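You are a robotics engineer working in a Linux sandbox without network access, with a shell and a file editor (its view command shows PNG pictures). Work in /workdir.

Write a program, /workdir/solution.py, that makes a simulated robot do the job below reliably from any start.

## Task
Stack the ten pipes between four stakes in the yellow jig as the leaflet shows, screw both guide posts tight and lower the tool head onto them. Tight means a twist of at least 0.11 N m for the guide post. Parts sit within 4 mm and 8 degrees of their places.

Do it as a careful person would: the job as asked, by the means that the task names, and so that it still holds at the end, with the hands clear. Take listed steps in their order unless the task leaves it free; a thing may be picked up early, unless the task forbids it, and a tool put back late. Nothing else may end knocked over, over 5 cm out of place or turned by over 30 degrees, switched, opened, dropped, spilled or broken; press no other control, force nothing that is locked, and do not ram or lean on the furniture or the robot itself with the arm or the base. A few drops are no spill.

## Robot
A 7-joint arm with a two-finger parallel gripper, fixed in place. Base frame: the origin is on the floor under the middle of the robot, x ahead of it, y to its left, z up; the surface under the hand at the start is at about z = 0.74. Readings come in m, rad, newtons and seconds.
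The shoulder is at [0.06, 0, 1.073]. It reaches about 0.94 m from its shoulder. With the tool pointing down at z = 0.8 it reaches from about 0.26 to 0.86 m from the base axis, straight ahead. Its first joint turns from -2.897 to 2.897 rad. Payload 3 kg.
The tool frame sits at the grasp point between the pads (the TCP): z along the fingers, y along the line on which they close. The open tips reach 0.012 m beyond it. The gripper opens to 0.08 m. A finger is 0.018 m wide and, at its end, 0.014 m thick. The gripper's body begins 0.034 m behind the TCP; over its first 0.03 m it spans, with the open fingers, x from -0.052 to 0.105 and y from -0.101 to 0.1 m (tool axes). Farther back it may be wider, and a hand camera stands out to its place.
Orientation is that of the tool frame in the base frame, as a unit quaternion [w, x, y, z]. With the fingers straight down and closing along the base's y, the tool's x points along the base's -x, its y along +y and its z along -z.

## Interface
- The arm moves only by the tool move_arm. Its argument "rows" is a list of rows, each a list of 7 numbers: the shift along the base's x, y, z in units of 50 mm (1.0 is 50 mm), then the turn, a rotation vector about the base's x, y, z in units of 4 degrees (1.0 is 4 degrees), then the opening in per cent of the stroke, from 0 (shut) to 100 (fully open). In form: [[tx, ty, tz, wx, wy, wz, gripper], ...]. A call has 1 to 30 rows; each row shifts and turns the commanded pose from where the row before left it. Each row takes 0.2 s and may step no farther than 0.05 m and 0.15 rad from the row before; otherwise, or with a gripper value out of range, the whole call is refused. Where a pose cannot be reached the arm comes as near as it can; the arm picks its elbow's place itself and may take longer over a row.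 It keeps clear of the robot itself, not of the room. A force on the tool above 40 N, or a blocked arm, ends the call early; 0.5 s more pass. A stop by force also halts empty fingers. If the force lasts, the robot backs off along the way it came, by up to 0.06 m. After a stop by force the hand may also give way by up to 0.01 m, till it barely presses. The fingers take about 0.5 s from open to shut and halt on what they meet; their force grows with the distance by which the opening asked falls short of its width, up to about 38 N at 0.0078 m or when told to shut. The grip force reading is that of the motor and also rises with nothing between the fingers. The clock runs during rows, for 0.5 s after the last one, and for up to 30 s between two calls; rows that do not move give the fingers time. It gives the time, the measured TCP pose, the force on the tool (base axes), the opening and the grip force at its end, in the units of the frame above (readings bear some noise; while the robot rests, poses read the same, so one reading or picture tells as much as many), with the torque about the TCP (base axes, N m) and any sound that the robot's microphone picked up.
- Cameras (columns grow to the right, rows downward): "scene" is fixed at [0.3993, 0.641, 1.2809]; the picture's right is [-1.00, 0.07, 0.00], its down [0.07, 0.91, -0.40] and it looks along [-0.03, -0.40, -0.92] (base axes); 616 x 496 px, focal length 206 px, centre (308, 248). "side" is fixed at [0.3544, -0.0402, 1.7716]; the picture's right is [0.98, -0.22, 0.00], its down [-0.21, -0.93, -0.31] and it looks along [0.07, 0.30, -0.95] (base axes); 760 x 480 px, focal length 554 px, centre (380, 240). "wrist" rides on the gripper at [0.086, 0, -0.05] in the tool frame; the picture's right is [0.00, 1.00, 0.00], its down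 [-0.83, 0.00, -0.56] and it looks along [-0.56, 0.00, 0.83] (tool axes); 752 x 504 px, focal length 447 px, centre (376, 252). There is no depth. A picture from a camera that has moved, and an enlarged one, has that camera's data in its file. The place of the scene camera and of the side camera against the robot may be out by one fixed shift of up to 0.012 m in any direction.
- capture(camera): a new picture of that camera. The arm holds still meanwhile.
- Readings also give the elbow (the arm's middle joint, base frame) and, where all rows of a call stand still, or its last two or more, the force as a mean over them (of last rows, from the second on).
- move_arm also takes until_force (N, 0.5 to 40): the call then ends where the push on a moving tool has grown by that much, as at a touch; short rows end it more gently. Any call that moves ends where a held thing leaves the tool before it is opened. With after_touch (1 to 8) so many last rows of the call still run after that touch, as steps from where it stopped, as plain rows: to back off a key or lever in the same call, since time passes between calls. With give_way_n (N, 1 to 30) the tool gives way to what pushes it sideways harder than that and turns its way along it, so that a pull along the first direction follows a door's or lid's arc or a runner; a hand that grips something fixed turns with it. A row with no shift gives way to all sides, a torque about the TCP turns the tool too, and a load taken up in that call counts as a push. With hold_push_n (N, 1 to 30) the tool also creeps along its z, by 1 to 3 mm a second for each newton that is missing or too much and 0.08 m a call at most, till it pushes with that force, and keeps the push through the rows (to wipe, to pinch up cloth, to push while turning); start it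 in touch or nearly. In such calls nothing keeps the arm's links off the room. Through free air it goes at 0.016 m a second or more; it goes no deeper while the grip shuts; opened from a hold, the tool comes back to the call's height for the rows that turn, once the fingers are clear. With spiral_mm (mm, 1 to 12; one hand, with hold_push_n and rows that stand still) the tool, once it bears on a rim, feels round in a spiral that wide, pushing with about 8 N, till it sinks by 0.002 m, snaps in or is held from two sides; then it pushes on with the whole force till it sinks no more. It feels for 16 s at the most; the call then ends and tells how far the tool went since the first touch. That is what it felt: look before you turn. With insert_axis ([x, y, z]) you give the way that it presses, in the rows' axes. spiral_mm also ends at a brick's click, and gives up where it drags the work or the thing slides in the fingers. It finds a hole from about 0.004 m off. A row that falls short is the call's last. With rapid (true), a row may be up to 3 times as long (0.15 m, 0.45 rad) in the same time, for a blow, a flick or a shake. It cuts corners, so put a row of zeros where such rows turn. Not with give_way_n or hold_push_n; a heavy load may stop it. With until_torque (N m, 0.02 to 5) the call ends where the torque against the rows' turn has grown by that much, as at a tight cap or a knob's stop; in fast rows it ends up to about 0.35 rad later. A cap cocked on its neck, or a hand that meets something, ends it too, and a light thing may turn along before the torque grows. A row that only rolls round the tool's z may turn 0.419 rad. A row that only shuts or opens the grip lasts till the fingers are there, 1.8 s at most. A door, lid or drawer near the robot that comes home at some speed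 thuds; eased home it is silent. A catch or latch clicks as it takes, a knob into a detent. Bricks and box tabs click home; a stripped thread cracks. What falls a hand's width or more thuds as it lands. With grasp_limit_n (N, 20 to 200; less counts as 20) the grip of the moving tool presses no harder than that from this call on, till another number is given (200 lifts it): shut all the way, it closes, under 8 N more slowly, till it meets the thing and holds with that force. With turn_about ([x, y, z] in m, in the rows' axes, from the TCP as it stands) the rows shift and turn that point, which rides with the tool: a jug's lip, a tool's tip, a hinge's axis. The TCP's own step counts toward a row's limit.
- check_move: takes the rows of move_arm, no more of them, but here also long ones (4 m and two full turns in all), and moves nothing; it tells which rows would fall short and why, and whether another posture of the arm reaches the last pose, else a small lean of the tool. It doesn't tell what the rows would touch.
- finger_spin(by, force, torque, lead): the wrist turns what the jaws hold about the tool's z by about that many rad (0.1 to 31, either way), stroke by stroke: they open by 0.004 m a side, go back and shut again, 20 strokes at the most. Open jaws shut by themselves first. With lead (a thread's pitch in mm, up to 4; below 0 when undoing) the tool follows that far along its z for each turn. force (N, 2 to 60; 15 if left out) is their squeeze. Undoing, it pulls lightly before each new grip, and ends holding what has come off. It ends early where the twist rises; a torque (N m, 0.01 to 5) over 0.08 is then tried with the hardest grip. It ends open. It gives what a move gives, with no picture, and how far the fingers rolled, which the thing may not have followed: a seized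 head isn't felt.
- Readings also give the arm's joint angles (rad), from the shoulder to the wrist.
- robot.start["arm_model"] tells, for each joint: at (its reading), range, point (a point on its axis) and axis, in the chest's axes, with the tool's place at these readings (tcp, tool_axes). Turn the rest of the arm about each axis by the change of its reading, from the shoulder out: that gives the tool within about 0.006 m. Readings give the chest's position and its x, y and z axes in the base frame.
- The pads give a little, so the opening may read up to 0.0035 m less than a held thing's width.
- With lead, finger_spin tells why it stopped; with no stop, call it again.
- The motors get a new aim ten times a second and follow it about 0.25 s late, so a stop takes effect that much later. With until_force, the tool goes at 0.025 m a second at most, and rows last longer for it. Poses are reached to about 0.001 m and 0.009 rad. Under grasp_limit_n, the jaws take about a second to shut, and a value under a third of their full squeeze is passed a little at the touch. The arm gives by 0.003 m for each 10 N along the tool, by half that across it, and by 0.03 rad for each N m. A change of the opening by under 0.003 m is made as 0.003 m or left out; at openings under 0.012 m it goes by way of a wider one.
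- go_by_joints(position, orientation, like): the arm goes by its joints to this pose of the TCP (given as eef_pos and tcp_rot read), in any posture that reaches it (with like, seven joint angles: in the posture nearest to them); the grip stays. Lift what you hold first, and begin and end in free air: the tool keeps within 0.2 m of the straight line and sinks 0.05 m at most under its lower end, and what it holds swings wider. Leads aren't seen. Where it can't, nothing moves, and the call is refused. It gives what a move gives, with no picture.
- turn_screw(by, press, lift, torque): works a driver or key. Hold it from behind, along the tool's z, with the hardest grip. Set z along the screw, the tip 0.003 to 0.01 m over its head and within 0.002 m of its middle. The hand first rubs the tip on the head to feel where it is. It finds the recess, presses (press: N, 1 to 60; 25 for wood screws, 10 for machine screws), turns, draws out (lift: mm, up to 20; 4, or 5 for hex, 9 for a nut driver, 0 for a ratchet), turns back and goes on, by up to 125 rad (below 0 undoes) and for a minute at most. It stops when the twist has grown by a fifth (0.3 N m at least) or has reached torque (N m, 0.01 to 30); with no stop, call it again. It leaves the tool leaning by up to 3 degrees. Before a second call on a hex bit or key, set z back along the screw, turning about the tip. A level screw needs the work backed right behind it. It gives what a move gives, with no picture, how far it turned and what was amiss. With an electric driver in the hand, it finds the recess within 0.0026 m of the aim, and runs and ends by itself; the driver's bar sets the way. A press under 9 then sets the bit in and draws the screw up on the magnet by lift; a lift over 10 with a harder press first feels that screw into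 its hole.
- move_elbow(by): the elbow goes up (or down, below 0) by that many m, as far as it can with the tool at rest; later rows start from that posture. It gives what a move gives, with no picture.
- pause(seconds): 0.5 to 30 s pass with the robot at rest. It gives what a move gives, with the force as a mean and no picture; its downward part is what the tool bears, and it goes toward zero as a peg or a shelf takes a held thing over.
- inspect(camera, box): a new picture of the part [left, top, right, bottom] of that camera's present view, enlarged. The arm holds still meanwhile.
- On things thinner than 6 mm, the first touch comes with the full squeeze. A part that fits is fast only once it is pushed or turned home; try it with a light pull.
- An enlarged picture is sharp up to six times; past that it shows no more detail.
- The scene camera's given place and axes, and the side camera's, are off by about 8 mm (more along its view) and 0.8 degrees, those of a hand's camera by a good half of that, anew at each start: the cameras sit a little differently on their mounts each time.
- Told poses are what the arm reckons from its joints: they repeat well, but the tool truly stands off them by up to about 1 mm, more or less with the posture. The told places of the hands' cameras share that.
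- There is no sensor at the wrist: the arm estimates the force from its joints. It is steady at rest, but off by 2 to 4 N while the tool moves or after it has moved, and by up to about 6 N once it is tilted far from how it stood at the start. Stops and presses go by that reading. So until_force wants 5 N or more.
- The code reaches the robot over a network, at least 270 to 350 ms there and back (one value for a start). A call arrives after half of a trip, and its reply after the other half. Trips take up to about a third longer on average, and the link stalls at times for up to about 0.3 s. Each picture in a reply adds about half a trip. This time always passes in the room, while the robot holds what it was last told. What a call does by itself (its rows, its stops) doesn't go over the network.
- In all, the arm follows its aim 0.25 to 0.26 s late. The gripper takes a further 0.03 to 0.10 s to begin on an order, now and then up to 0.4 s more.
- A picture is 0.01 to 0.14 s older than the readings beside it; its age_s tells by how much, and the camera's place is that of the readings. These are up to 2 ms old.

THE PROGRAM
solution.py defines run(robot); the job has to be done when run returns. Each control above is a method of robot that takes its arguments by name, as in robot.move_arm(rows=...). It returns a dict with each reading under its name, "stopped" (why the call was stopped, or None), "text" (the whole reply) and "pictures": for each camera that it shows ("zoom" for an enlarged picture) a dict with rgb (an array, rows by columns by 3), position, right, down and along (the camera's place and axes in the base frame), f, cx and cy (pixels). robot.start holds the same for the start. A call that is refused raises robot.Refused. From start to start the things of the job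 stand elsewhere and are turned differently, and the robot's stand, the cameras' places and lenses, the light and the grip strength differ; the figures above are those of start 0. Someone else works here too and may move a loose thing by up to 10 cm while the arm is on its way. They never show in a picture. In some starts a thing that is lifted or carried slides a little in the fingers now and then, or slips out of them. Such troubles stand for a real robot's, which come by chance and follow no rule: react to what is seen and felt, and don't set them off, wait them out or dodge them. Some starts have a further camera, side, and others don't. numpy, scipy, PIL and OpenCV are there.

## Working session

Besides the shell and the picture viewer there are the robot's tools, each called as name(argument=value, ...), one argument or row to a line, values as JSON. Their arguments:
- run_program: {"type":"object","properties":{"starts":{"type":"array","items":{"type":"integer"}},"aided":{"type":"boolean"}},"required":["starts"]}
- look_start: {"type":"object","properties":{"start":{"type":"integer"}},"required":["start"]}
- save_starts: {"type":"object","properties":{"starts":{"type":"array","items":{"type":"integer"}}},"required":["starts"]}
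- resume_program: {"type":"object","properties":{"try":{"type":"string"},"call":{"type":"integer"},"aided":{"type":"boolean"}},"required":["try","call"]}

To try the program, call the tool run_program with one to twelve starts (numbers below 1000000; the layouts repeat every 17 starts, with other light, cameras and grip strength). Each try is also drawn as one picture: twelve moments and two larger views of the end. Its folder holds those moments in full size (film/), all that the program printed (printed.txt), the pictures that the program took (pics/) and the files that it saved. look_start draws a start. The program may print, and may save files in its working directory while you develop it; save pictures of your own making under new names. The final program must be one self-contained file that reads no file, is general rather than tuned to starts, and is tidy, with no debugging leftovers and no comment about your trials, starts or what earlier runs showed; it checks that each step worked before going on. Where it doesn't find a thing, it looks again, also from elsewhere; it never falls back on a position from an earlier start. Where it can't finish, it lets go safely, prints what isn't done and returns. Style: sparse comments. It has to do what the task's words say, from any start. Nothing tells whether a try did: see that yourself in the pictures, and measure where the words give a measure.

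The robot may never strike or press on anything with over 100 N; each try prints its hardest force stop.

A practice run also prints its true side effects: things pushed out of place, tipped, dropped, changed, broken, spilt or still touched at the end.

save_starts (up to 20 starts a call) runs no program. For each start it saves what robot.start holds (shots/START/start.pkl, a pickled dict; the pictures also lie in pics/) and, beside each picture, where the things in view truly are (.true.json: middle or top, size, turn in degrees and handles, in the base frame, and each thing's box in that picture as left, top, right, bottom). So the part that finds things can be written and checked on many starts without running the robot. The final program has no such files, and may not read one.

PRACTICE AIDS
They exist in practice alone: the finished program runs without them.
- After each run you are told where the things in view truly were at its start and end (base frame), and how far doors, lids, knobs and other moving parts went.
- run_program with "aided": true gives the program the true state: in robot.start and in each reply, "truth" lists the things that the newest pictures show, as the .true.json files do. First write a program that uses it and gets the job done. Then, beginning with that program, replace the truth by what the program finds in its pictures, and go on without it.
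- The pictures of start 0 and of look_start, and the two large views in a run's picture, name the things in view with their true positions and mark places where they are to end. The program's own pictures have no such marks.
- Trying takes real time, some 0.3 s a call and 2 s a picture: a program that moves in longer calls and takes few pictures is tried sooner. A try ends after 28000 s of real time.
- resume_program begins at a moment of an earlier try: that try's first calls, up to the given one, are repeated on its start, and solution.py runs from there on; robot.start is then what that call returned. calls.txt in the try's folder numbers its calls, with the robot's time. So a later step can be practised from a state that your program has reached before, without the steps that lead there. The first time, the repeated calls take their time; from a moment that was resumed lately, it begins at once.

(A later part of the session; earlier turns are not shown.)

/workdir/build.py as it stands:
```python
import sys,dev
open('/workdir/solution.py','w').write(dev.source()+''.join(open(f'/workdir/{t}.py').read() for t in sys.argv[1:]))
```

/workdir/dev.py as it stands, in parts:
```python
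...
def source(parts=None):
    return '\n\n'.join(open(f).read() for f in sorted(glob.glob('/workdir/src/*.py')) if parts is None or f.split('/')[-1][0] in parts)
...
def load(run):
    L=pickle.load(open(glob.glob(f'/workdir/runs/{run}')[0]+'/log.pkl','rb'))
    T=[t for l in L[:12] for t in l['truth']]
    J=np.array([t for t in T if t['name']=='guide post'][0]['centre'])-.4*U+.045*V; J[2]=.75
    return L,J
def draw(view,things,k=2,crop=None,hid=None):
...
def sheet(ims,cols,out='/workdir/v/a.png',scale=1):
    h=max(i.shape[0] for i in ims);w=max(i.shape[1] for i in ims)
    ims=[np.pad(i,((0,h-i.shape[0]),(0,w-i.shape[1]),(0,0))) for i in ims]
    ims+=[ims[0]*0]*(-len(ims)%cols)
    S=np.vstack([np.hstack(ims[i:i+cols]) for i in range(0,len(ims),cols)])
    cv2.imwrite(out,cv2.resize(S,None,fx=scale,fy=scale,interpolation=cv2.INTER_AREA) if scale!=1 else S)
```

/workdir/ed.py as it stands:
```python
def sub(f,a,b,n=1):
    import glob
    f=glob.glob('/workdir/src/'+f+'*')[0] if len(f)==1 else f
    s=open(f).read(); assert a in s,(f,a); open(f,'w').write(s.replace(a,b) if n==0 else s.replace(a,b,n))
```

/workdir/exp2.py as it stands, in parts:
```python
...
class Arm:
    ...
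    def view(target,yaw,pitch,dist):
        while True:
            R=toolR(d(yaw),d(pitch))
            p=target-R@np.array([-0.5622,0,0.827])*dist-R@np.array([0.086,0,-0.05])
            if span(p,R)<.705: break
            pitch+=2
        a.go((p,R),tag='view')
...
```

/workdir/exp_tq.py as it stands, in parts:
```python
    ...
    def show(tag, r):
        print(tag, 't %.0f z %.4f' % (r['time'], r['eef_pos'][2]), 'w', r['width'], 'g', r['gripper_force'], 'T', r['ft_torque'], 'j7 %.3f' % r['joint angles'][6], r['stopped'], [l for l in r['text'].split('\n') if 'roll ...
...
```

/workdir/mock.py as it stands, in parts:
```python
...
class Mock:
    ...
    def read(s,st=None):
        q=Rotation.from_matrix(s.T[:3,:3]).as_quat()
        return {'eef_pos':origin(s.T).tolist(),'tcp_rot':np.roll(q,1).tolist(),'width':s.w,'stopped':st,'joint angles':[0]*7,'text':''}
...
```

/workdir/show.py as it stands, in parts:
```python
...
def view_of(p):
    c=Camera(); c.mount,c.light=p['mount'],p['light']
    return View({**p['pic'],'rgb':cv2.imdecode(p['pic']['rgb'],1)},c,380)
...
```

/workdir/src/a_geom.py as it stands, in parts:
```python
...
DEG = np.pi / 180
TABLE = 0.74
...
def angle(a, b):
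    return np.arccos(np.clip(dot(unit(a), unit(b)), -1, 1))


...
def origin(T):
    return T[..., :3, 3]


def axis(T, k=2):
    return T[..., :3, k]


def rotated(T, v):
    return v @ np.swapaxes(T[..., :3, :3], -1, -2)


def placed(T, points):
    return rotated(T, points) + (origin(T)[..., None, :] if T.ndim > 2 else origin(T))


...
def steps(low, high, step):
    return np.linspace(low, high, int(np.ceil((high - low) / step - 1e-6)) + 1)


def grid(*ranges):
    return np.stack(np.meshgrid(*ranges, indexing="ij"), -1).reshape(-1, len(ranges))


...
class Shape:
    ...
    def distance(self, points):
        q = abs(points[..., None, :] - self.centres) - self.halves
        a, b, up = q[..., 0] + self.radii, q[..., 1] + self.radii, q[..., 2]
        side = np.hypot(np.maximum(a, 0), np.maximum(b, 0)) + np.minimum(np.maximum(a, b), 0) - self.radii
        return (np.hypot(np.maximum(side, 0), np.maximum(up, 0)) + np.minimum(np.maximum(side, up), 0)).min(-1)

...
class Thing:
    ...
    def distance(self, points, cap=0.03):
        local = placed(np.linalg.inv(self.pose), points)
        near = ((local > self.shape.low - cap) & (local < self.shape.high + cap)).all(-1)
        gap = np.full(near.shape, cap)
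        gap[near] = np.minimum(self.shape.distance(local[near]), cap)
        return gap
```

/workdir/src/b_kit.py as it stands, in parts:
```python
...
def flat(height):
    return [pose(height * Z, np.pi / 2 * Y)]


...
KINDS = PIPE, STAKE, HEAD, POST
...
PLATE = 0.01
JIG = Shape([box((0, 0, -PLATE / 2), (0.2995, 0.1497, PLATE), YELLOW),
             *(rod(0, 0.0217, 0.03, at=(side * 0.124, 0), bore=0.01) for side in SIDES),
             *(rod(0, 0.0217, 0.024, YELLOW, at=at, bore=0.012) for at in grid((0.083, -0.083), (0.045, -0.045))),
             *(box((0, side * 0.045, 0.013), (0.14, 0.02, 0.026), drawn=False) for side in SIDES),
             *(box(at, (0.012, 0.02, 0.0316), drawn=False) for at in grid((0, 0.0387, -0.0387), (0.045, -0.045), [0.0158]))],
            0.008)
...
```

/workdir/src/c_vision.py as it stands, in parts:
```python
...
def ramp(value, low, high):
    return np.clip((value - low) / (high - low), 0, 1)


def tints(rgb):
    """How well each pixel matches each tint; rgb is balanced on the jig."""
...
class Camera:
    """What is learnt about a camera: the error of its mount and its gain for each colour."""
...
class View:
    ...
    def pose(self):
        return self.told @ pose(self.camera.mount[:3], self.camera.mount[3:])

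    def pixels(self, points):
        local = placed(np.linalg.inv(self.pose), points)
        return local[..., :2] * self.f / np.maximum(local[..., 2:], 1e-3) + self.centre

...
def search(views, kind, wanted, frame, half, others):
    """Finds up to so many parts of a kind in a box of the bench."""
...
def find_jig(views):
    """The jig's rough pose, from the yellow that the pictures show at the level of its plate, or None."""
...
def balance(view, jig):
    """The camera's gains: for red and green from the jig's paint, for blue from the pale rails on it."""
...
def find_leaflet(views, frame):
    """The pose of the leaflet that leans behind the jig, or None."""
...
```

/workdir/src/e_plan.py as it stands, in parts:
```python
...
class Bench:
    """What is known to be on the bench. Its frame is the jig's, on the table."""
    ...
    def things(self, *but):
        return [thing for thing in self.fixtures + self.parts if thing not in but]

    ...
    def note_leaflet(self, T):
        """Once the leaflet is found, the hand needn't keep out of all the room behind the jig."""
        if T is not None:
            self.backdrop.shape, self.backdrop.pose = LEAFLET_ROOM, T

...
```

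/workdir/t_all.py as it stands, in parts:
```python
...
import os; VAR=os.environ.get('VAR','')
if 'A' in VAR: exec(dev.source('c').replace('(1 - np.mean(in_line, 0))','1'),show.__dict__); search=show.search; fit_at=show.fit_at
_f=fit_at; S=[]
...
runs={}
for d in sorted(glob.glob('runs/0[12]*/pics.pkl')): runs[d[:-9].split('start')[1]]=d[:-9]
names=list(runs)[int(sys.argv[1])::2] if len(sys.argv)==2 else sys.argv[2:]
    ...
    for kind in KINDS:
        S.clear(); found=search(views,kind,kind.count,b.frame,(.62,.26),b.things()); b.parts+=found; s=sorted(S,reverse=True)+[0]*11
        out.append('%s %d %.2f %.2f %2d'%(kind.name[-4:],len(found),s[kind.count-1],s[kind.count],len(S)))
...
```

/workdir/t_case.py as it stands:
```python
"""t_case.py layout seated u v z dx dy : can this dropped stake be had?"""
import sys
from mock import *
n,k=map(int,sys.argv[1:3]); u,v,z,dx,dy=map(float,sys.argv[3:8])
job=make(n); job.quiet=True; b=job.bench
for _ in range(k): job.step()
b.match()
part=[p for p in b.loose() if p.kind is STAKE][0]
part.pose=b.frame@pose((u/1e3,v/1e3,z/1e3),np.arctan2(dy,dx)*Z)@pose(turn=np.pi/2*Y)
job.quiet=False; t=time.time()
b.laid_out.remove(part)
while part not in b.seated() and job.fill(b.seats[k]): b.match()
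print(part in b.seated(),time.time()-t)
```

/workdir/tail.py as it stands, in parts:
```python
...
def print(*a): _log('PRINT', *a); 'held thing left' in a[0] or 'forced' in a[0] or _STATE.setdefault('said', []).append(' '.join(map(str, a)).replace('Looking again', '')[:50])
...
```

```bash
cd /workdir && cat > /tmp/e1.py <<'EOF'
from ed import sub
sub('c', """        in_line = [angle(points - origin(view.pose), seed - origin(view.pose)) < 2 * kind.girth for view in views]
        votes *= ~near * (1 - np.mean(in_line, 0))
""", """        votes[near] = 0
""")
EOF
PYTHONPATH=/workdir python /tmp/e1.py && python build.py && python - <<'EOF'
import re
s=open('/workdir/t_all.py').read()
s=s.replace("""if 'A' in VAR: exec(dev.source('c').replace('(1 - np.mean(in_line, 0))','1'),show.__dict__); search=show.search; fit_at=show.fit_at""",
"""_src=dev.source('c')
if 'P' in VAR: _src=_src.replace('ramp(purple, 0.0, 0.08)','ramp(purple, -0.04, 0.04)')
if 'W' in VAR: _src=_src.replace('ramp(warm, -0.1, 0) * ramp(warm, 0.45, 0.3)','ramp(warm, -0.13, -0.03) * ramp(warm, 0.45, 0.3)')
if 'U' in VAR: _src=_src.replace('ramp(-warm, 0.42, 0.72) * ramp(b - r, 0.13, 0.25)','ramp(-warm, 0.38, 0.66) * ramp(b - r, 0.11, 0.22)')
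if VAR: exec(_src,show.__dict__); search=show.search; fit_at=show.fit_at""")
open('/workdir/t_all.py','w').write(s)
EOF
cat dev.py; cat show.py | head -40
(time python t_all.py 0 307 341 6002 6004 6005 6001 > /tmp/a.txt) 2>&1 | grep real & (VAR=PU python t_all.py 0 307 341 6002 6004 6005 6001 > /tmp/b.txt); wait; cat /tmp/a.txt; echo; cat /tmp/b.txt
```

```text
import pickle,glob,sys,time,numpy as np,cv2
np.set_printoptions(precision=4,suppress=True,linewidth=170)
def source(parts=None):
    return '\n\n'.join(open(f).read() for f in sorted(glob.glob('/workdir/src/*.py')) if parts is None or f.split('/')[-1][0] in parts)
U=np.array([1,-1,0])/2**.5; V=np.array([1,1,0])/2**.5
def load(run):
    L=pickle.load(open(glob.glob(f'/workdir/runs/{run}')[0]+'/log.pkl','rb'))
    T=[t for l in L[:12] for t in l['truth']]
    J=np.array([t for t in T if t['name']=='guide post'][0]['centre'])-.4*U+.045*V; J[2]=.75
    return L,J
def draw(view,things,k=2,crop=None,hid=None):
    im=cv2.resize(np.ascontiguousarray(view.rgb[...,::-1]),None,fx=k,fy=k,interpolation=cv2.INTER_CUBIC)
    for t in things:
        P,_,w,_,_=t.shape.outline(t.pose,view.pose[:3,3]); P=P[w>0]
        if hid and len(P): P=P[~hid(P,view.pose[:3,3],things)]
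        for p in view.pixels(P):
            if abs(p).max()<3000: cv2.circle(im,tuple(np.round(((p+.5)*k-.5)*16).astype(int).tolist()),14,(0,255,0),-1,cv2.LINE_AA,4)
    if crop: im=im[int(crop[1]*k):int(crop[3]*k),int(crop[0]*k):int(crop[2]*k)]
    return im
def sheet(ims,cols,out='/workdir/v/a.png',scale=1):
    h=max(i.shape[0] for i in ims);w=max(i.shape[1] for i in ims)
    ims=[np.pad(i,((0,h-i.shape[0]),(0,w-i.shape[1]),(0,0))) for i in ims]
    ims+=[ims[0]*0]*(-len(ims)%cols)
    S=np.vstack([np.hstack(ims[i:i+cols]) for i in range(0,len(ims),cols)])
    cv2.imwrite(out,cv2.resize(S,None,fx=scale,fy=scale,interpolation=cv2.INTER_AREA) if scale!=1 else S)
"""show.py run pic[,pic..] [cols] : wrist pictures with the fitted outlines"""
import dev,sys,pickle,glob,cv2,numpy as np
exec(dev.source('abc'))
K={k.name:k.shape for k in KINDS}; K['jig']=JIG
def view_of(p):
    c=Camera(); c.mount,c.light=p['mount'],p['light']
    return View({**p['pic'],'rgb':cv2.imdecode(p['pic']['rgb'],1)},c,380)
if __name__=='__main__':
    ims=[]
    for a in sys.argv[2:]:
        run,pics=a.split(':'); P=pickle.load(open(glob.glob('/workdir/runs/*'+run)[-1]+'/pics.pkl','rb'))
        for i in map(int,pics.split(',')):
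            p=P[i]; im=dev.draw(view_of(p),[Thing(K[n],new) for n,old,new in p.get('fits',[])],k=1)
            cv2.putText(im,f'{run}:{i}',(5,20),0,.6,(0,255,255),2); ims.append(im)
    dev.sheet(ims,int(sys.argv[1]))
real	3m39.363s
  307 pipe 10 0.39 0.00 10 | take 3 0.30 0.30 16 | head 1 0.48 0.00  1 | post 2 0.39 0.00  2 
  341 pipe 10 0.38 0.26 28 | take 3 0.32 0.32 16 | head 1 0.44 0.00  1 | post 2 0.37 0.00  2 
 6002 pipe 10 0.33 0.27 28 | take 4 0.53 0.00  4 | head 1 0.43 0.21 10 | post 2 0.33 0.29 12 
 6004 pipe 10 0.34 0.33 28 | take 4 0.37 0.00  4 | head 1 0.42 0.18 10 | post 2 0.38 0.00  2 
 6005 pipe 10 0.34 0.28 28 | take 4 0.53 0.00  4 | head 1 0.44 0.00  1 | post 2 0.34 0.18 12 
 6001 pipe 10 0.43 0.00 10 | take 4 0.48 0.00  4 | head 1 0.47 0.00  1 | post 2 0.37 0.00  2 

  307 pipe 10 0.41 0.22 11 | take 4 0.33 0.33 10 | head 1 0.48 0.00  1 | post 2 0.39 0.00  2 
  341 pipe 10 0.40 0.26 11 | take 4 0.35 0.00  4 | head 1 0.44 0.00  1 | post 2 0.37 0.00  2 
 6002 pipe 10 0.35 0.31 28 | take 4 0.56 0.00  4 | head 1 0.43 0.21 10 | post 2 0.33 0.29 12 
 6004 pipe 10 0.35 0.29 28 | take 4 0.43 0.00  4 | head 1 0.42 0.18 10 | post 2 0.38 0.00  2 
 6005 pipe 10 0.36 0.31 28 | take 4 0.55 0.00  4 | head 1 0.44 0.00  1 | post 2 0.34 0.17 12 
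 6001 pipe 10 0.44 0.24 11 | take 4 0.52 0.00  4 | head 1 0.47 0.00  1 | post 2 0.37 0.00  2 
```

```bash
cd /workdir && cat > t_tint.py <<'EOF'
import show
from show import *
import re
runs={}
for d in sorted(glob.glob('runs/0[12]*/pics.pkl')): runs[d[:-9].split('start')[1]]=d[:-9]
ims=[]
for a in sys.argv[1:]:
    run,k,t=a.split(':'); k=int(k); t=int(t)
    P=pickle.load(open(runs[run]+'/pics.pkl','rb'))
    c=Camera(); P[0]["mount"],P[0]["light"]=c.mount,c.light; v0=view_of(P[0]); light=balance(v0,find_jig([v0]))
    print(run,light,P[10]['light'])
    P[k]['mount'],P[k]['light']=P[10]['mount'],light
    v=view_of(P[k])
    ims+=[np.clip(v.rgb/light*200,0,255).astype(np.uint8)[:400,:,::-1], np.repeat(v.tints[:400,:,t:t+1],3,2)]
dev.sheet(ims,2)
EOF
python t_tint.py 6002:6:3 6004:9:3 307:6:2 341:9:2
```

```text
6002 [154.     144.4444 126.6397] [155.     144.4444 113.0435]
6004 [155.     149.3827 141.6765] [155.     149.3827 130.4348]
307 [185.     186.4198 176.0631] [185.     186.4198 169.5652]
341 [177.     169.1358 153.6524] [178.     170.3704 143.4783]
```

View /workdir/v/a.png

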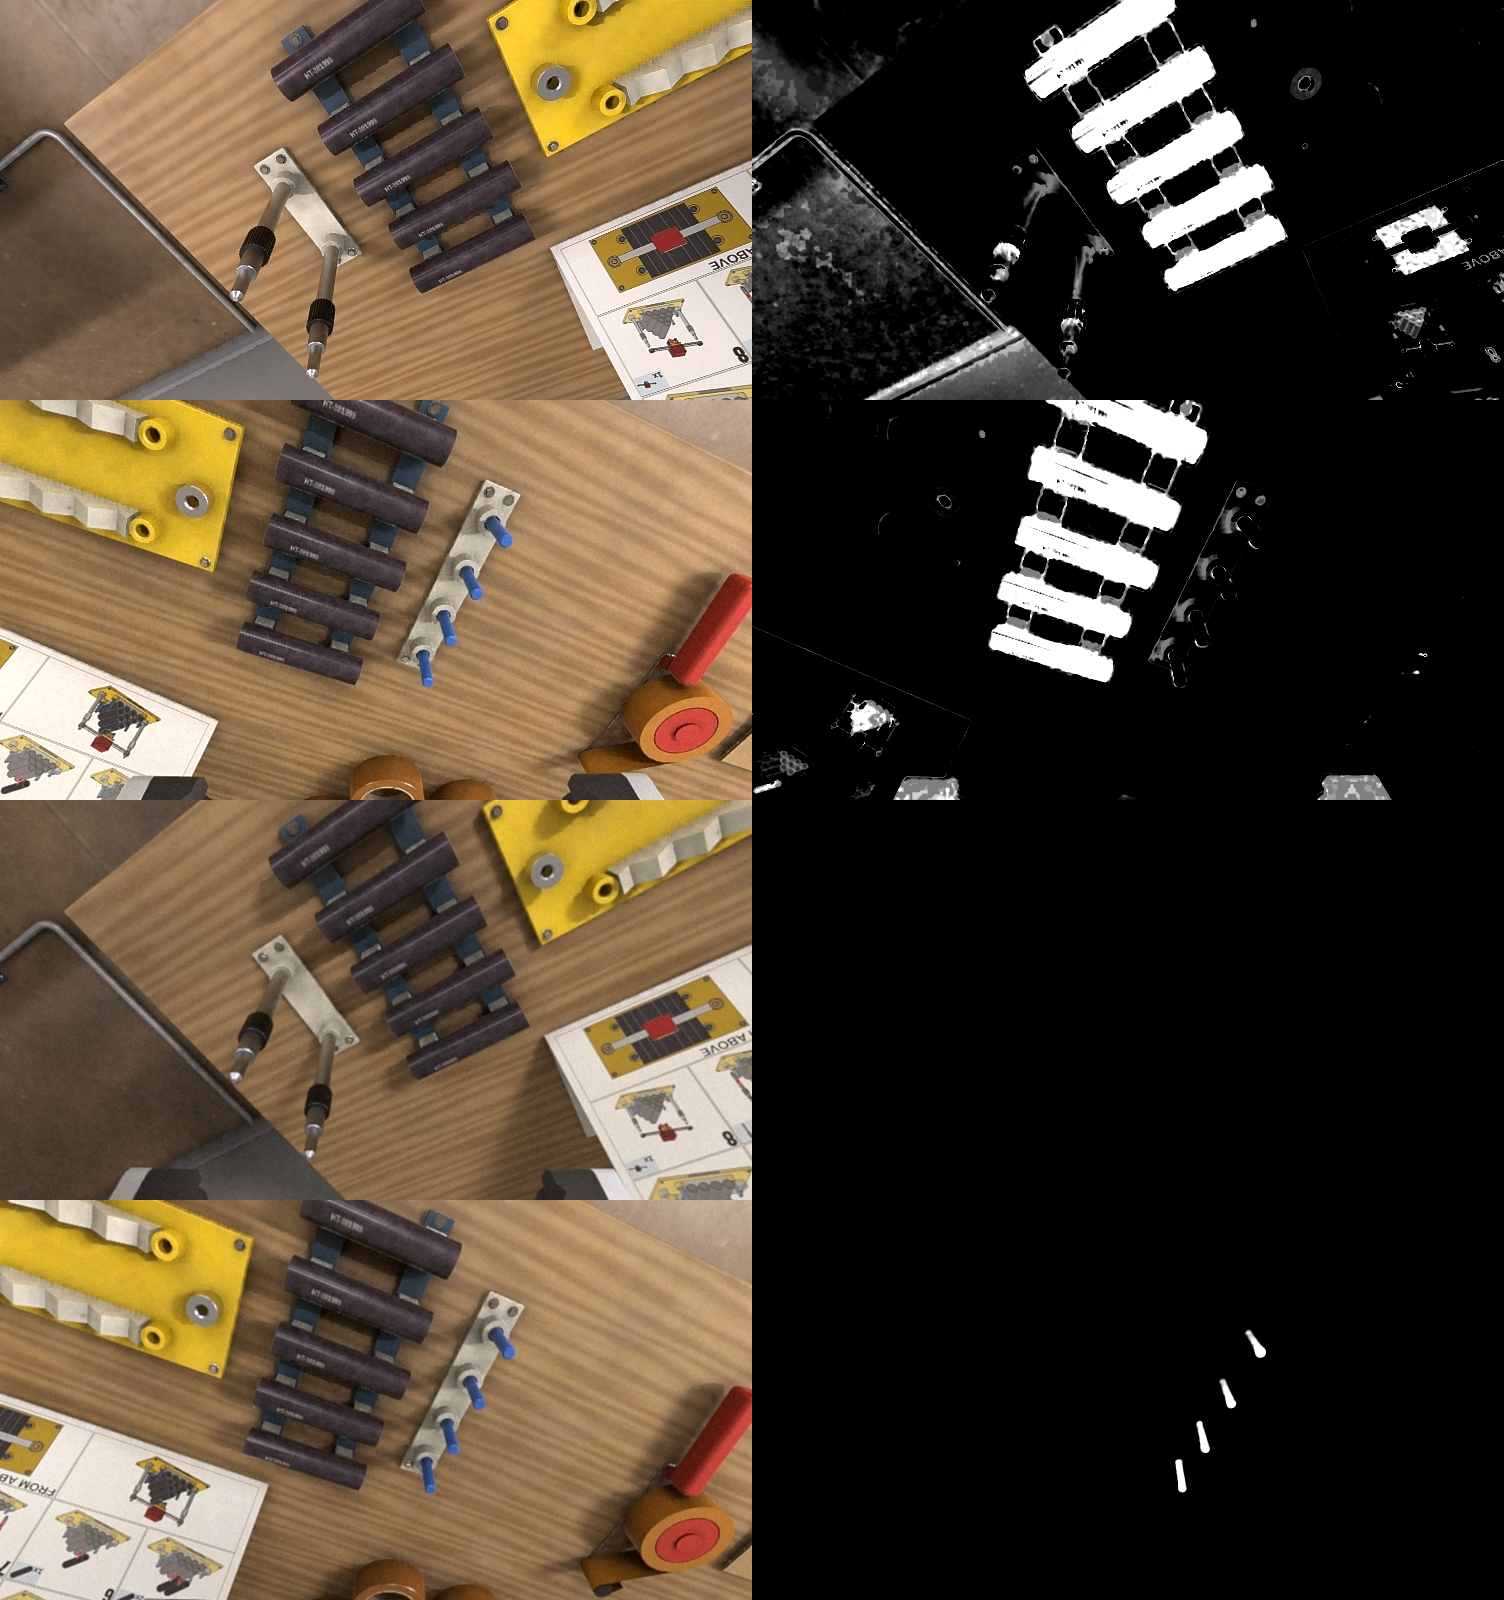

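```bash
cd /workdir && cat > /tmp/e2.py <<'EOF'
from ed import sub
sub('c','ramp(purple, 0.0, 0.08)','ramp(purple, -0.04, 0.04)')
sub('c','ramp(-warm, 0.42, 0.72) * ramp(b - r, 0.13, 0.25)','ramp(-warm, 0.38, 0.66) * ramp(b - r, 0.11, 0.22)')
sub('b','BLUE, 0.012, (0.33, 0.22)','BLUE, 0.012, (0.29, 0.2)')
EOF
PYTHONPATH=/workdir python /tmp/e2.py && python build.py && sed -i "s/found=search(views,kind,kind.count,/found=search(views,kind,kind.count+(kind is STAKE),/" t_all.py && (python t_all.py 0 > /tmp/a.txt & python t_all.py 1 > /tmp/b.txt; wait); cat /tmp/a.txt /tmp/b.txt | sort -n
```

```text
Still running in the background as job /tmp/bash_jobs.1000/9b4310fd6bad (pid 10959).
```

```bash
cat /tmp/bash_jobs.1000/9b4310fd6bad/stdout /tmp/bash_jobs.1000/9b4310fd6bad/stderr
```

```text
  301 pipe 10 0.45 0.00 10 | take 4 0.41 0.00  5 | head 1 0.47 0.00  1 | post 2 0.38 0.00  2 
  302 pipe 10 0.44 0.00 10 | take 4 0.49 0.00  4 | head 1 0.45 0.00  1 | post 2 0.38 0.00  2 
  303 pipe 10 0.46 0.27 11 | take 4 0.51 0.00  4 | head 1 0.48 0.00  1 | post 2 0.38 0.00  2 
  304 pipe 10 0.43 0.19 11 | take 4 0.45 0.00  4 | head 1 0.43 0.00  1 | post 2 0.37 0.23  3 
  305 pipe 10 0.42 0.00 10 | take 4 0.42 0.00  4 | head 1 0.45 0.00  1 | post 2 0.38 0.00  2 
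  306 pipe 10 0.44 0.23 11 | take 4 0.47 0.00  4 | head 1 0.47 0.00  1 | post 2 0.37 0.00  2 
  307 pipe 10 0.41 0.22 11 | take 4 0.32 0.00  5 | head 1 0.48 0.00  1 | post 2 0.39 0.00  2 
  308 pipe 10 0.41 0.28 11 | take 4 0.51 0.00  4 | head 1 0.43 0.19 10 | post 2 0.38 0.00  2 
  309 pipe 10 0.45 0.00 10 | take 4 0.48 0.00  4 | head 1 0.46 0.00  1 | post 2 0.39 0.00  2 
  310 pipe 10 0.41 0.28 11 | take 4 0.53 0.00  4 | head 1 0.45 0.00  1 | post 2 0.36 0.00  2 
  311 pipe 10 0.44 0.26 11 | take 4 0.43 0.00  4 | head 1 0.46 0.00  1 | post 2 0.39 0.00  2 
  312 pipe 10 0.40 0.24 11 | take 4 0.52 0.00  4 | head 1 0.43 0.23 10 | post 2 0.36 0.00  2 
  313 pipe 10 0.41 0.25 11 | take 4 0.49 0.00  4 | head 1 0.46 0.00  1 | post 2 0.31 0.21 12 
  314 pipe 10 0.40 0.00 10 | take 4 0.37 0.00  4 | head 1 0.42 0.24 10 | post 2 0.37 0.00  2 
  315 pipe 10 0.39 0.18 11 | take 4 0.50 0.00  4 | head 1 0.47 0.00  1 | post 2 0.36 0.00  2 
  316 pipe 10 0.38 0.28 28 | take 4 0.42 0.00  4 | head 1 0.45 0.00  1 | post 2 0.35 0.19 12 
  317 pipe 10 0.40 0.23 11 | take 4 0.41 0.00  4 | head 1 0.43 0.26 10 | post 2 0.37 0.00  2 
  318 pipe 10 0.42 0.00 10 | take 4 0.52 0.00  4 | head 1 0.49 0.00  1 | post 2 0.35 0.17 12 
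  319 pipe 10 0.40 0.00 10 | take 4 0.43 0.00  4 | head 1 0.44 0.26  4 | post 2 0.39 0.23  4 
  320 pipe 10 0.44 0.22 11 | take 4 0.53 0.00  4 | head 1 0.45 0.00  1 | post 2 0.38 0.00  2 
  321 pipe 10 0.38 0.35 28 | take 4 0.55 0.00  4 | head 1 0.46 0.00  1 | post 2 0.34 0.19 12 
  322 pipe 10 0.39 0.00 10 | take 4 0.50 0.00  4 | head 1 0.46 0.00  1 | post 2 0.35 0.18 12 
  323 pipe 10 0.38 0.37 28 | take 4 0.44 0.00  4 | head 1 0.47 0.00  1 | post 2 0.36 0.00  2 
  324 pipe 10 0.43 0.28 12 | take 4 0.57 0.00  4 | head 1 0.45 0.00  1 | post 2 0.34 0.19 12 
  325 pipe 10 0.44 0.28 11 | take 4 0.46 0.00  4 | head 1 0.44 0.00  1 | post 2 0.38 0.00  2 
  326 pipe 10 0.41 0.00 10 | take 4 0.55 0.03  8 | head 1 0.44 0.00  1 | post 2 0.35 0.00  2 
  327 pipe 10 0.41 0.26 11 | take 4 0.53 0.00  4 | head 1 0.47 0.00  1 | post 2 0.40 0.24  3 
  328 pipe 10 0.40 0.26 11 | take 4 0.43 0.00  4 | head 1 0.45 0.00  1 | post 2 0.39 0.00  2 
  329 pipe 10 0.42 0.28 11 | take 4 0.45 0.00  4 | head 1 0.46 0.28  2 | post 2 0.36 0.22  3 
  330 pipe 10 0.39 0.26 11 | take 4 0.42 0.00  4 | head 1 0.46 0.00  1 | post 2 0.37 0.00  2 
  331 pipe 10 0.41 0.00 10 | take 4 0.52 0.00  4 | head 1 0.43 0.00  1 | post 2 0.37 0.22  3 
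  332 pipe 10 0.41 -0.00 11 | take 4 0.53 0.00  4 | head 1 0.47 0.00  1 | post 2 0.35 0.00  2 
  333 pipe 10 0.43 0.00 10 | take 4 0.49 0.00  4 | head 1 0.46 0.00  1 | post 2 0.36 0.00  2 
  334 pipe 10 0.41 0.26 11 | take 4 0.52 0.00  4 | head 1 0.47 0.00  1 | post 2 0.35 0.18  5 
  335 pipe 10 0.45 0.00 10 | take 4 0.56 0.00  4 | head 1 0.47 0.00  1 | post 2 0.35 0.00  2 
  336 pipe 10 0.41 0.00 10 | take 4 0.48 0.00  4 | head 1 0.44 0.00  1 | post 2 0.36 0.00  2 
  337 pipe 10 0.40 0.25 11 | take 4 0.53 0.00  4 | head 1 0.41 0.24 10 | post 2 0.36 0.26  4 
  338 pipe 10 0.37 0.36 28 | take 4 0.45 0.00  4 | head 1 0.44 0.00  1 | post 2 0.36 0.00  2 
  339 pipe 10 0.45 0.00 10 | take 4 0.52 0.00  4 | head 1 0.46 0.00  1 | post 2 0.32 0.19 12 
  340 pipe 10 0.40 0.30 11 | take 4 0.49 0.00  4 | head 1 0.46 0.00  1 | post 2 0.36 0.00  2 
  341 pipe 10 0.40 0.26 11 | take 4 0.35 0.00  4 | head 1 0.44 0.00  1 | post 2 0.37 0.00  2 
 1001 pipe 10 0.39 0.22 12 | take 4 0.58 0.00  4 | head 1 0.44 0.00  1 | post 2 0.34 0.22 12 
 1002 pipe 10 0.43 0.00 10 | take 4 0.50 0.00  4 | head 1 0.49 0.00  1 | post 2 0.37 0.00  2 
 1003 pipe 10 0.46 0.28 14 | take 4 0.52 0.00  4 | head 1 0.47 0.00  1 | post 1 0.23 0.22 12 
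 1004 pipe 10 0.40 0.00 10 | take 4 0.56 0.00  4 | head 1 0.44 0.00  1 | post 2 0.32 0.18 12 
 2005 pipe 10 0.42 0.00 10 | take 4 0.50 0.00  4 | head 1 0.47 0.00  1 | post 2 0.35 0.19 12 
 2006 pipe 10 0.43 0.27 12 | take 4 0.52 0.00  4 | head 1 0.43 0.00  1 | post 2 0.36 0.00  2 
 2007 pipe 10 0.40 0.00 10 | take 4 0.53 0.00  4 | head 1 0.47 0.00  1 | post 2 0.35 0.22 12 
 2008 pipe 10 0.40 0.30 12 | take 4 0.42 0.00  4 | head 1 0.48 0.00  1 | post 2 0.36 0.00  2 
 3009 pipe 10 0.42 0.27 12 | take 4 0.43 0.00  4 | head 1 0.48 0.00  1 | post 2 0.37 0.00  2 
 3010 pipe 10 0.41 0.00 10 | take 4 0.53 0.00  4 | head 1 0.49 0.00  1 | post 2 0.36 0.12  4 
 4011 pipe 10 0.39 0.00 10 | take 4 0.43 0.00  4 | head 1 0.45 0.00  1 | post 2 0.36 0.16  3 
 4012 pipe 10 0.39 0.25 11 | take 4 0.54 0.00  4 | head 1 0.43 0.27  2 | post 2 0.36 0.00  2 
 6001 pipe 10 0.44 0.24 11 | take 4 0.52 0.00  4 | head 1 0.47 0.00  1 | post 2 0.37 0.00  2 
 6002 pipe 10 0.35 0.31 28 | take 4 0.56 0.00  4 | head 1 0.43 0.21 10 | post 2 0.33 0.29 12 
 6003 pipe 10 0.42 0.26 11 | take 4 0.49 0.00  4 | head 1 0.43 0.19 10 | post 2 0.37 0.00  2 
 6004 pipe 10 0.35 0.29 28 | take 4 0.43 0.00  4 | head 1 0.42 0.18 10 | post 2 0.38 0.00  2 
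 6005 pipe 10 0.36 0.31 28 | take 4 0.55 0.00  4 | head 1 0.44 0.00  1 | post 2 0.34 0.17 12 
 6006 pipe 10 0.43 0.24 11 | take 4 0.50 0.00  4 | head 1 0.45 0.00  1 | post 2 0.39 0.00  2 
 6007 pipe 10 0.41 0.22 11 | take 4 0.50 0.00  4 | head 1 0.44 0.00  1 | post 2 0.35 0.00  2 
 6008 pipe 10 0.41 0.23 11 | take 4 0.51 0.00  4 | head 1 0.45 0.00  1 | post 2 0.37 0.00  2 
 6009 pipe 10 0.41 0.22 11 | take 4 0.57 0.00  4 | head 1 0.41 0.21 10 | post 2 0.36 0.00  2 
 6010 pipe 10 0.41 0.26 11 | take 4 0.47 0.00  4 | head 1 0.44 0.00  1 | post 2 0.39 0.00  2 
 6011 pipe 10 0.43 0.22 11 | take 4 0.51 0.00  4 | head 1 0.47 0.00  1 | post 2 0.37 0.21  3 
 6012 pipe 10 0.44 0.25 12 | take 4 0.58 0.00  4 | head 1 0.47 0.00  1 | post 2 0.34 0.21 12 
 6013 pipe 10 0.40 0.00 10 | take 4 0.49 0.00  4 | head 1 0.48 0.00  1 | post 2 0.33 0.19 12 
 9001 pipe 10 0.40 0.23 11 | take 4 0.54 0.00  4 | head 1 0.42 0.20 10 | post 2 0.35 0.20 12 
 9002 pipe 10 0.43 0.16 11 | take 4 0.51 0.00  4 | head 1 0.48 0.00  1 | post 2 0.37 0.00  2 
 9003 pipe 10 0.43 0.00 10 | take 4 0.47 0.00  4 | head 1 0.45 0.00  1 | post 2 0.38 0.00  2 
 9004 pipe 10 0.40 0.25 11 | take 4 0.46 0.00  4 | head 1 0.46 0.00  1 | post 2 0.36 0.19  3 
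 9005 pipe 10 0.39 0.00 10 | take 4 0.53 0.00  4 | head 1 0.47 0.00  1 | post 2 0.37 0.00  2 
 9006 pipe 10 0.44 0.00 10 | take 4 0.42 0.00  4 | head 1 0.45 0.00  1 | post 2 0.39 0.00  2 
 9007 pipe 10 0.43 0.23 11 | take 4 0.47 0.00  4 | head 1 0.47 0.00  1 | post 2 0.41 0.00  2 
 9008 pipe 10 0.39 0.26 11 | take 4 0.49 0.00  4 | head 1 0.39 0.17 10 | post 2 0.38 0.00  2 
 9009 pipe 10 0.43 0.00 10 | take 4 0.49 0.00  4 | head 1 0.43 0.00  1 | post 2 0.38 0.00  2 
 9010 pipe 10 0.42 0.26 11 | take 4 0.39 0.03  9 | head 1 0.45 0.28  2 | post 2 0.38 0.00  2 
10001 pipe 10 0.45 0.27 11 | take 4 0.49 0.00  4 | head 1 0.44 0.00  1 | post 2 0.39 0.00  2 
10002 pipe 10 0.39 0.21 11 | take 4 0.48 0.00  4 | head 1 0.44 0.00  1 | post 2 0.34 0.17 12 
10003 pipe 10 0.41 0.26 12 | take 4 0.55 0.00  4 | head 1 0.45 0.00  1 | post 2 0.34 0.19 12 
10004 pipe 10 0.41 0.00 10 | take 4 0.55 0.00  4 | head 1 0.44 0.00  1 | post 2 0.35 0.18 12 
10005 pipe 10 0.41 0.21 11 | take 4 0.56 0.00  4 | head 1 0.46 0.00  1 | post 2 0.35 0.17 12 
10006 pipe 10 0.41 0.00 10 | take 4 0.46 0.00  4 | head 1 0.47 0.00  1 | post 2 0.34 0.22 12 
10007 pipe 10 0.42 0.22 11 | take 4 0.44 0.00  4 | head 1 0.44 0.00  1 | post 2 0.40 0.00  2 
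10008 pipe 10 0.41 0.00 10 | take 4 0.46 0.00  4 | head 1 0.46 0.00  1 | post 2 0.37 0.00  2 
10009 pipe 10 0.42 0.00 10 | take 4 0.46 0.00  4 | head 1 0.45 0.00  1 | post 2 0.37 0.00  2 
10010 pipe 10 0.42 0.25 11 | take 4 0.55 0.00  4 | head 1 0.47 0.00  1 | post 2 0.37 0.00  2 
```

```bash
cd /workdir && cat > t_fits.py <<'EOF'
import show
from show import *
import re
exec(dev.source('e'),show.__dict__)
_f=fit_at; S=[]
def fit_at(*a):
    r=_f(*a); S.append((*r,a[2])); return r
show.fit_at=fit_at
runs={}
for d in sorted(glob.glob('runs/0[12]*/pics.pkl')): runs[d[:-9].split('start')[1]]=d[:-9]
ims=[]
for a in sys.argv[1:]:
    run,name,k=a.split(':'); d=runs[run]
    P=pickle.load(open(d+'/pics.pkl','rb')); o=eval(re.search(r'FRAME (.*)',open(d+'/log.txt').read())[1])
    c=Camera(); P[0]["mount"],P[0]["light"]=c.mount,c.light; v0=view_of(P[0]); light=balance(v0,find_jig([v0]))
    for p in P[:11]: p['mount'],p['light']=P[10]['mount'],light
    views=[view_of(p) for p in P[1:11]]
    b=show.Bench(Thing(JIG,pose(np.array(o)+PLATE*Z,-45*DEG*Z))); L=find_leaflet(views,b.frame); b.note_leaflet(L)
    for kind in KINDS:
        S.clear(); found=search(views,kind,kind.count,b.frame,(.62,.26),b.things()); b.parts+=found
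        if name in kind.name:
            F=np.linalg.inv(b.frame)
            for s,p,seed in S:
                if s>0.2: print(run,'%.2f'%s,(placed(F,origin(p.pose))*1000).round(),rotated(F,axis(p.pose)).round(2),p in found, (placed(F,seed)*1000).round())
            ims.append(dev.draw(views[int(k)],[p for s,p,_ in S if s>.28],k=1))
            break
dev.sheet(ims,2)
EOF
python t_fits.py 321:pipe:5 323:pipe:5 1003:post:5 6002:post:5
```

```text
321 0.22 [  4. 297.  45.] [-0.59 -0.8   0.07] False [-38. 253.  41.]
321 0.48 [-267.  129.   29.] [-1.   -0.01  0.  ] True [-219.  125.   33.]
321 0.48 [-264.   64.   30.] [ 1.   -0.    0.01] True [-215.   67.   28.]
321 0.45 [-267.   -0.   30.] [ 1.   -0.01  0.02] True [-219.    0.   31.]
321 0.43 [-262.  -64.   30.] [ 1.   -0.01  0.01] True [-214.  -63.   31.]
321 0.38 [-259. -128.   30.] [-1.    0.   -0.01] True [-307. -129.   31.]
321 0.51 [266. 128.  30.] [1. 0. 0.] True [219. 129.  28.]
321 0.48 [256.  64.  30.] [ 1.    0.   -0.01] True [213.  63.  34.]
321 0.45 [261.   1.  30.] [-1.   -0.    0.01] True [218.   0.  31.]
321 0.41 [260. -63.  31.] [-1.  0.  0.] True [219. -63.  34.]
321 0.41 [ 265. -127.   31.] [-1.  0. -0.] True [ 234. -126.   39.]
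321 0.22 [  5. 295.  60.] [-0.59 -0.8  -0.06] False [-42. 237.  58.]
321 0.23 [-35. 304.  64.] [0.08 0.98 0.16] False [-43. 218.  72.]
321 0.23 [187. 264.  52.] [0.31 0.91 0.27] False [172. 237.  54.]
321 0.35 [120. 233.  24.] [-0.92  0.34 -0.2 ] False [141. 222.  28.]
321 0.26 [143. 276.  35.] [ 0.48 -0.87 -0.09] False [148. 252.  43.]
323 0.34 [-103.  281.   37.] [ 0.33 -0.94  0.06] False [-87. 221.  44.]
323 0.46 [-265.  127.   32.] [-1.   -0.01  0.  ] True [-215.  124.   33.]
323 0.46 [-262.   64.   31.] [1.   0.   0.01] True [-214.   67.   28.]
323 0.43 [-267.    0.   30.] [1.   0.01 0.01] True [-219.    0.   31.]
323 0.41 [-263.  -63.   30.] [-1.   -0.01  0.  ] True [-218.  -64.   38.]
323 0.39 [-260. -128.   29.] [ 1.   -0.   -0.02] True [-214. -125.   38.]
323 0.49 [269. 127.  30.] [ 1.   -0.01  0.01] True [313. 129.  27.]
323 0.47 [259.  63.  30.] [ 1. -0. -0.] True [307.  67.  25.]
323 0.43 [262.  -1.  29.] [ 1.  0. -0.] True [303.   3.  25.]
323 0.41 [260. -65.  30.] [-1. -0. -0.] True [223. -66.  38.]
323 0.38 [ 264. -129.   31.] [-1.   -0.   -0.01] True [ 219. -127.   34.]
323 0.23 [ 83. 246.  49.] [ 0.76 -0.63 -0.17] False [ 97. 226.  61.]
323 0.22 [130. 264.  38.] [0.46 0.88 0.1 ] False [ 97. 204.  33.]
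323 0.33 [152. 215.  28.] [-0.99 -0.07  0.12] False [ 95. 228.  21.]
323 0.29 [ 99. 272.  32.] [ 0.46 -0.89 -0.04] False [109. 249.  42.]
323 0.27 [537. 199. 147.] [-0.27 -0.33  0.9 ] False [576. 247.  26.]
323 0.31 [586.  38. 160.] [ 0.98 -0.03  0.18] False [531.  39. 141.]
323 0.30 [569. 294.  40.] [ 0.03 -0.98 -0.2 ] False [564. 242.  46.]
323 0.28 [132. 265.  32.] [-0.59 -0.8  -0.03] False [133. 257.  29.]
323 0.37 [617. 230.  61.] [ 0.97 -0.09  0.21] False [559. 231.  68.]
1003 0.40 [399.  46. 141.] [ 0. -0.  1.] True [400.  46. 130.]
1003 0.23 [401. -45. 133.] [0.1  0.01 0.99] False [399. -44. 132.]
1003 0.22 [399. -44. 143.] [0.08 0.01 1.  ] False [390. -45. 151.]
1003 0.21 [ 271. -102.    5.] [-1.    0.06 -0.04] False [ 260. -101.   23.]
6002 0.34 [400.  44. 142.] [-0. -0.  1.] True [401.  44. 144.]
6002 0.33 [400. -46. 142.] [-0.  0.  1.] True [402. -47. 143.]
6002 0.29 [ 59. 195.   9.] [-1.    0.01  0.  ] False [ 54. 203.  28.]
6002 0.21 [-132.  202.    9.] [-1.    0.04 -0.02] False [-131.  208.   47.]
6002 0.24 [-332.  -17.    7.] [-1.    0.04 -0.02] False [-322.  -37.   18.]
6002 0.25 [ 59. 197.   8.] [-1.    0.03  0.  ] False [ 58. 189.  42.]
```

View /workdir/v/a.png

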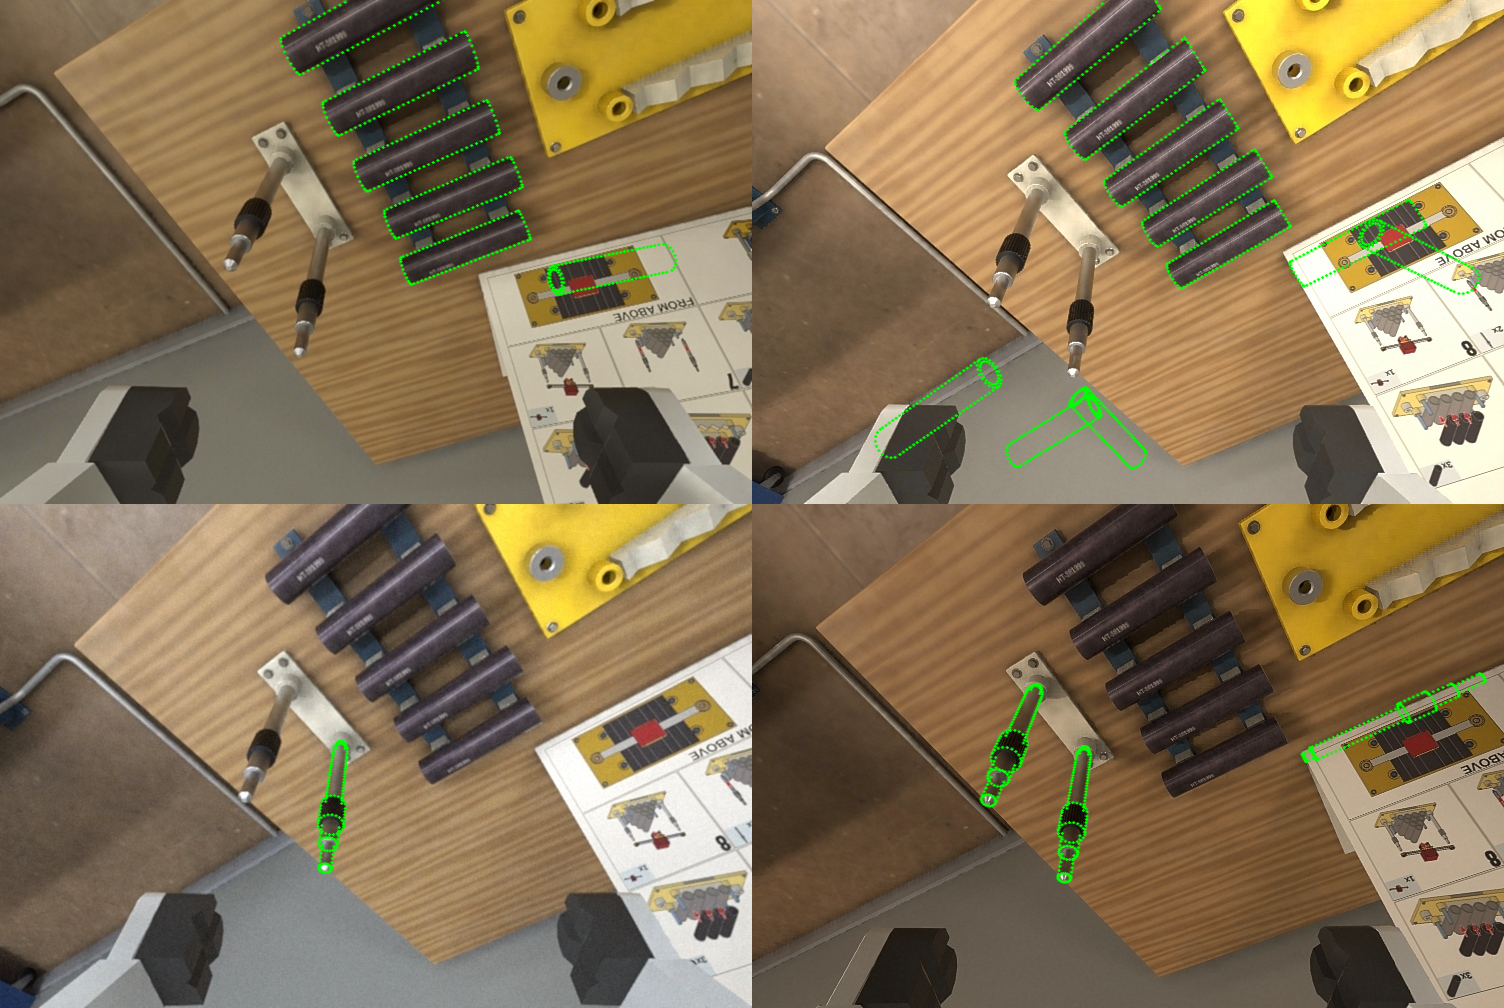

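```bash
cd /workdir && cat > /tmp/e3.py <<'EOF'
from ed import sub
sub('c','''        free = core[:, 2].min() > TABLE and all(np.mean(o.distance(core) < 0) < 0.2 for o in others if o.kind)
        fits.append((score * free, part))''','''        clash = any(np.mean(other.distance(core) < 0) >= (0.2 if other.kind else 0.5) for other in others)
        fits.append((0 if clash or core[:, 2].min() < TABLE else score, part))''')
sub('c','''def search(views, kind, wanted, frame, half, others):
    """Finds up to so many parts of a kind in a box of the bench."""
    cell = max(0.004, kind.girth / 6)
    points = placed(frame, grid(*(steps(-h, h, cell) for h in half), steps(kind.girth / 2, 0.2, cell)))
''','''def search(views, kind, wanted, frame, others):
    """Finds up to so many parts of a kind on the bench."""
    cell = max(0.004, kind.girth / 6)
    points = placed(frame, grid(*(steps(*span, cell) for span in BENCH_TOP), steps(kind.girth / 2, 0.2, cell)))
''')
sub('c','''        if score > kind.sure:
            found''','''        x, y, _ = placed(np.linalg.inv(frame), origin(part.pose))
        if score > kind.sure and all(low < at < high for at, (low, high) in zip((x, y), BENCH_TOP)):
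            found''')
sub('b','''PLATE = 0.01
''','''PLATE = 0.01
BENCH_TOP = (-0.62, 0.56), (-0.26, 0.26)
''')
sub('f','bench.frame, (0.62, 0.26), bench.things())','bench.frame, bench.things())')
sub('b','flat(0.012), sag=0.027)','flat(0.012), slide=0.008, sag=0.027)')
EOF
PYTHONPATH=/workdir python /tmp/e3.py && python build.py && sed -i 's/,(.62,.26),/,/' t_all.py t_fits.py && sed -i "s/kind.count+(kind is STAKE)/kind.count/" t_all.py && grep -l '62' t_*.py mock.py; grep -n "0.62\|\.62" mock.py t_lost.py t_case.py t_cover.py; grep -h "search" runs/02[67]*6005/log.txt | head -8; python - <<'EOF'
# where is the table's right edge relative to the jig?
import show
from show import *
import re
runs={}
for d in sorted(glob.glob('runs/0[12]*/pics.pkl')): runs[d[:-9].split('start')[1]]=d[:-9]
ims=[]
for run in map(str,range(301,318)):
    d=runs[run]; P=pickle.load(open(d+'/pics.pkl','rb')); o=eval(re.search(r'FRAME (.*)',open(d+'/log.txt').read())[1])
    F=pose(np.array(o),-45*DEG*Z); v=view_of(P[6])
    g=grid(steps(-.3,.3,.002),steps(.35,.7,.002)); px=v.pixels(placed(F,np.c_[g[:,1],g[:,0],0*g[:,0]])).reshape(301,-1,2).astype(np.float32)
    im=cv2.remap(np.ascontiguousarray(v.rgb[...,::-1]),px,None,cv2.INTER_LINEAR); im[:,105]=(0,255,0); im[20]=im[280]=(0,255,0); ims.append(im[::-1].copy())
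dev.sheet(ims,9)
EOF
```

```text
t_dims.py
t_head.py
mock.py
  65.6 search pipe 10 of 10 views 10 pic 10 t 6.3 [0.27, 0.54, 0.51, 0.51, 0.45, 0.45, 0.43, 0.57, 0.16, 0.51, 0.47, 0.44]
  65.6 search stake 4 of 4 views 10 pic 10 t 2.0 [0.62, 0.6, 0.62, 0.57]
  65.6 search tool head 1 of 1 views 10 pic 10 t 1.7 [0.44] [ -34. -145.   64.] [-0.0, 0.0, 1.0]
  65.6 search guide post 1 of 2 views 10 pic 10 t 8.1 [0.36, 0.0, 0.18, 0.15, 0.22, 0.16, 0.16, 0.13, 0.19, 0.18, 0.17, 0.0] [400.  45. 142.] [-0.0, -0.0, 1.0]
  98.2 search guide post 0 of 1 views 6 pic 13 t 5.8 [0.21, 0.25, 0.0, 0.14, 0.23, 0.14, 0.21, 0.0, 0.21, 0.16]
 118.7 search guide post 0 of 1 views 6 pic 16 t 5.4 [0.0, 0.14, 0.3, 0.21, 0.18, 0.15, 0.0, 0.21, 0.28, 0.18]
 144.1 search guide post 0 of 1 views 6 pic 19 t 3.6 [0.2, 0.17, 0.17, 0.2, 0.16, 0.0, 0.0, 0.16, 0.2, 0.16]
 162.6 search guide post 1 of 1 views 6 pic 22 t 5.2 [0.21, 0.14, 0.22, 0.18, 0.12, 0.21, 0.2, 0.0, 0.32, 0.19] [400. -45. 142.] [-0.0, -0.0, 1.0]
```

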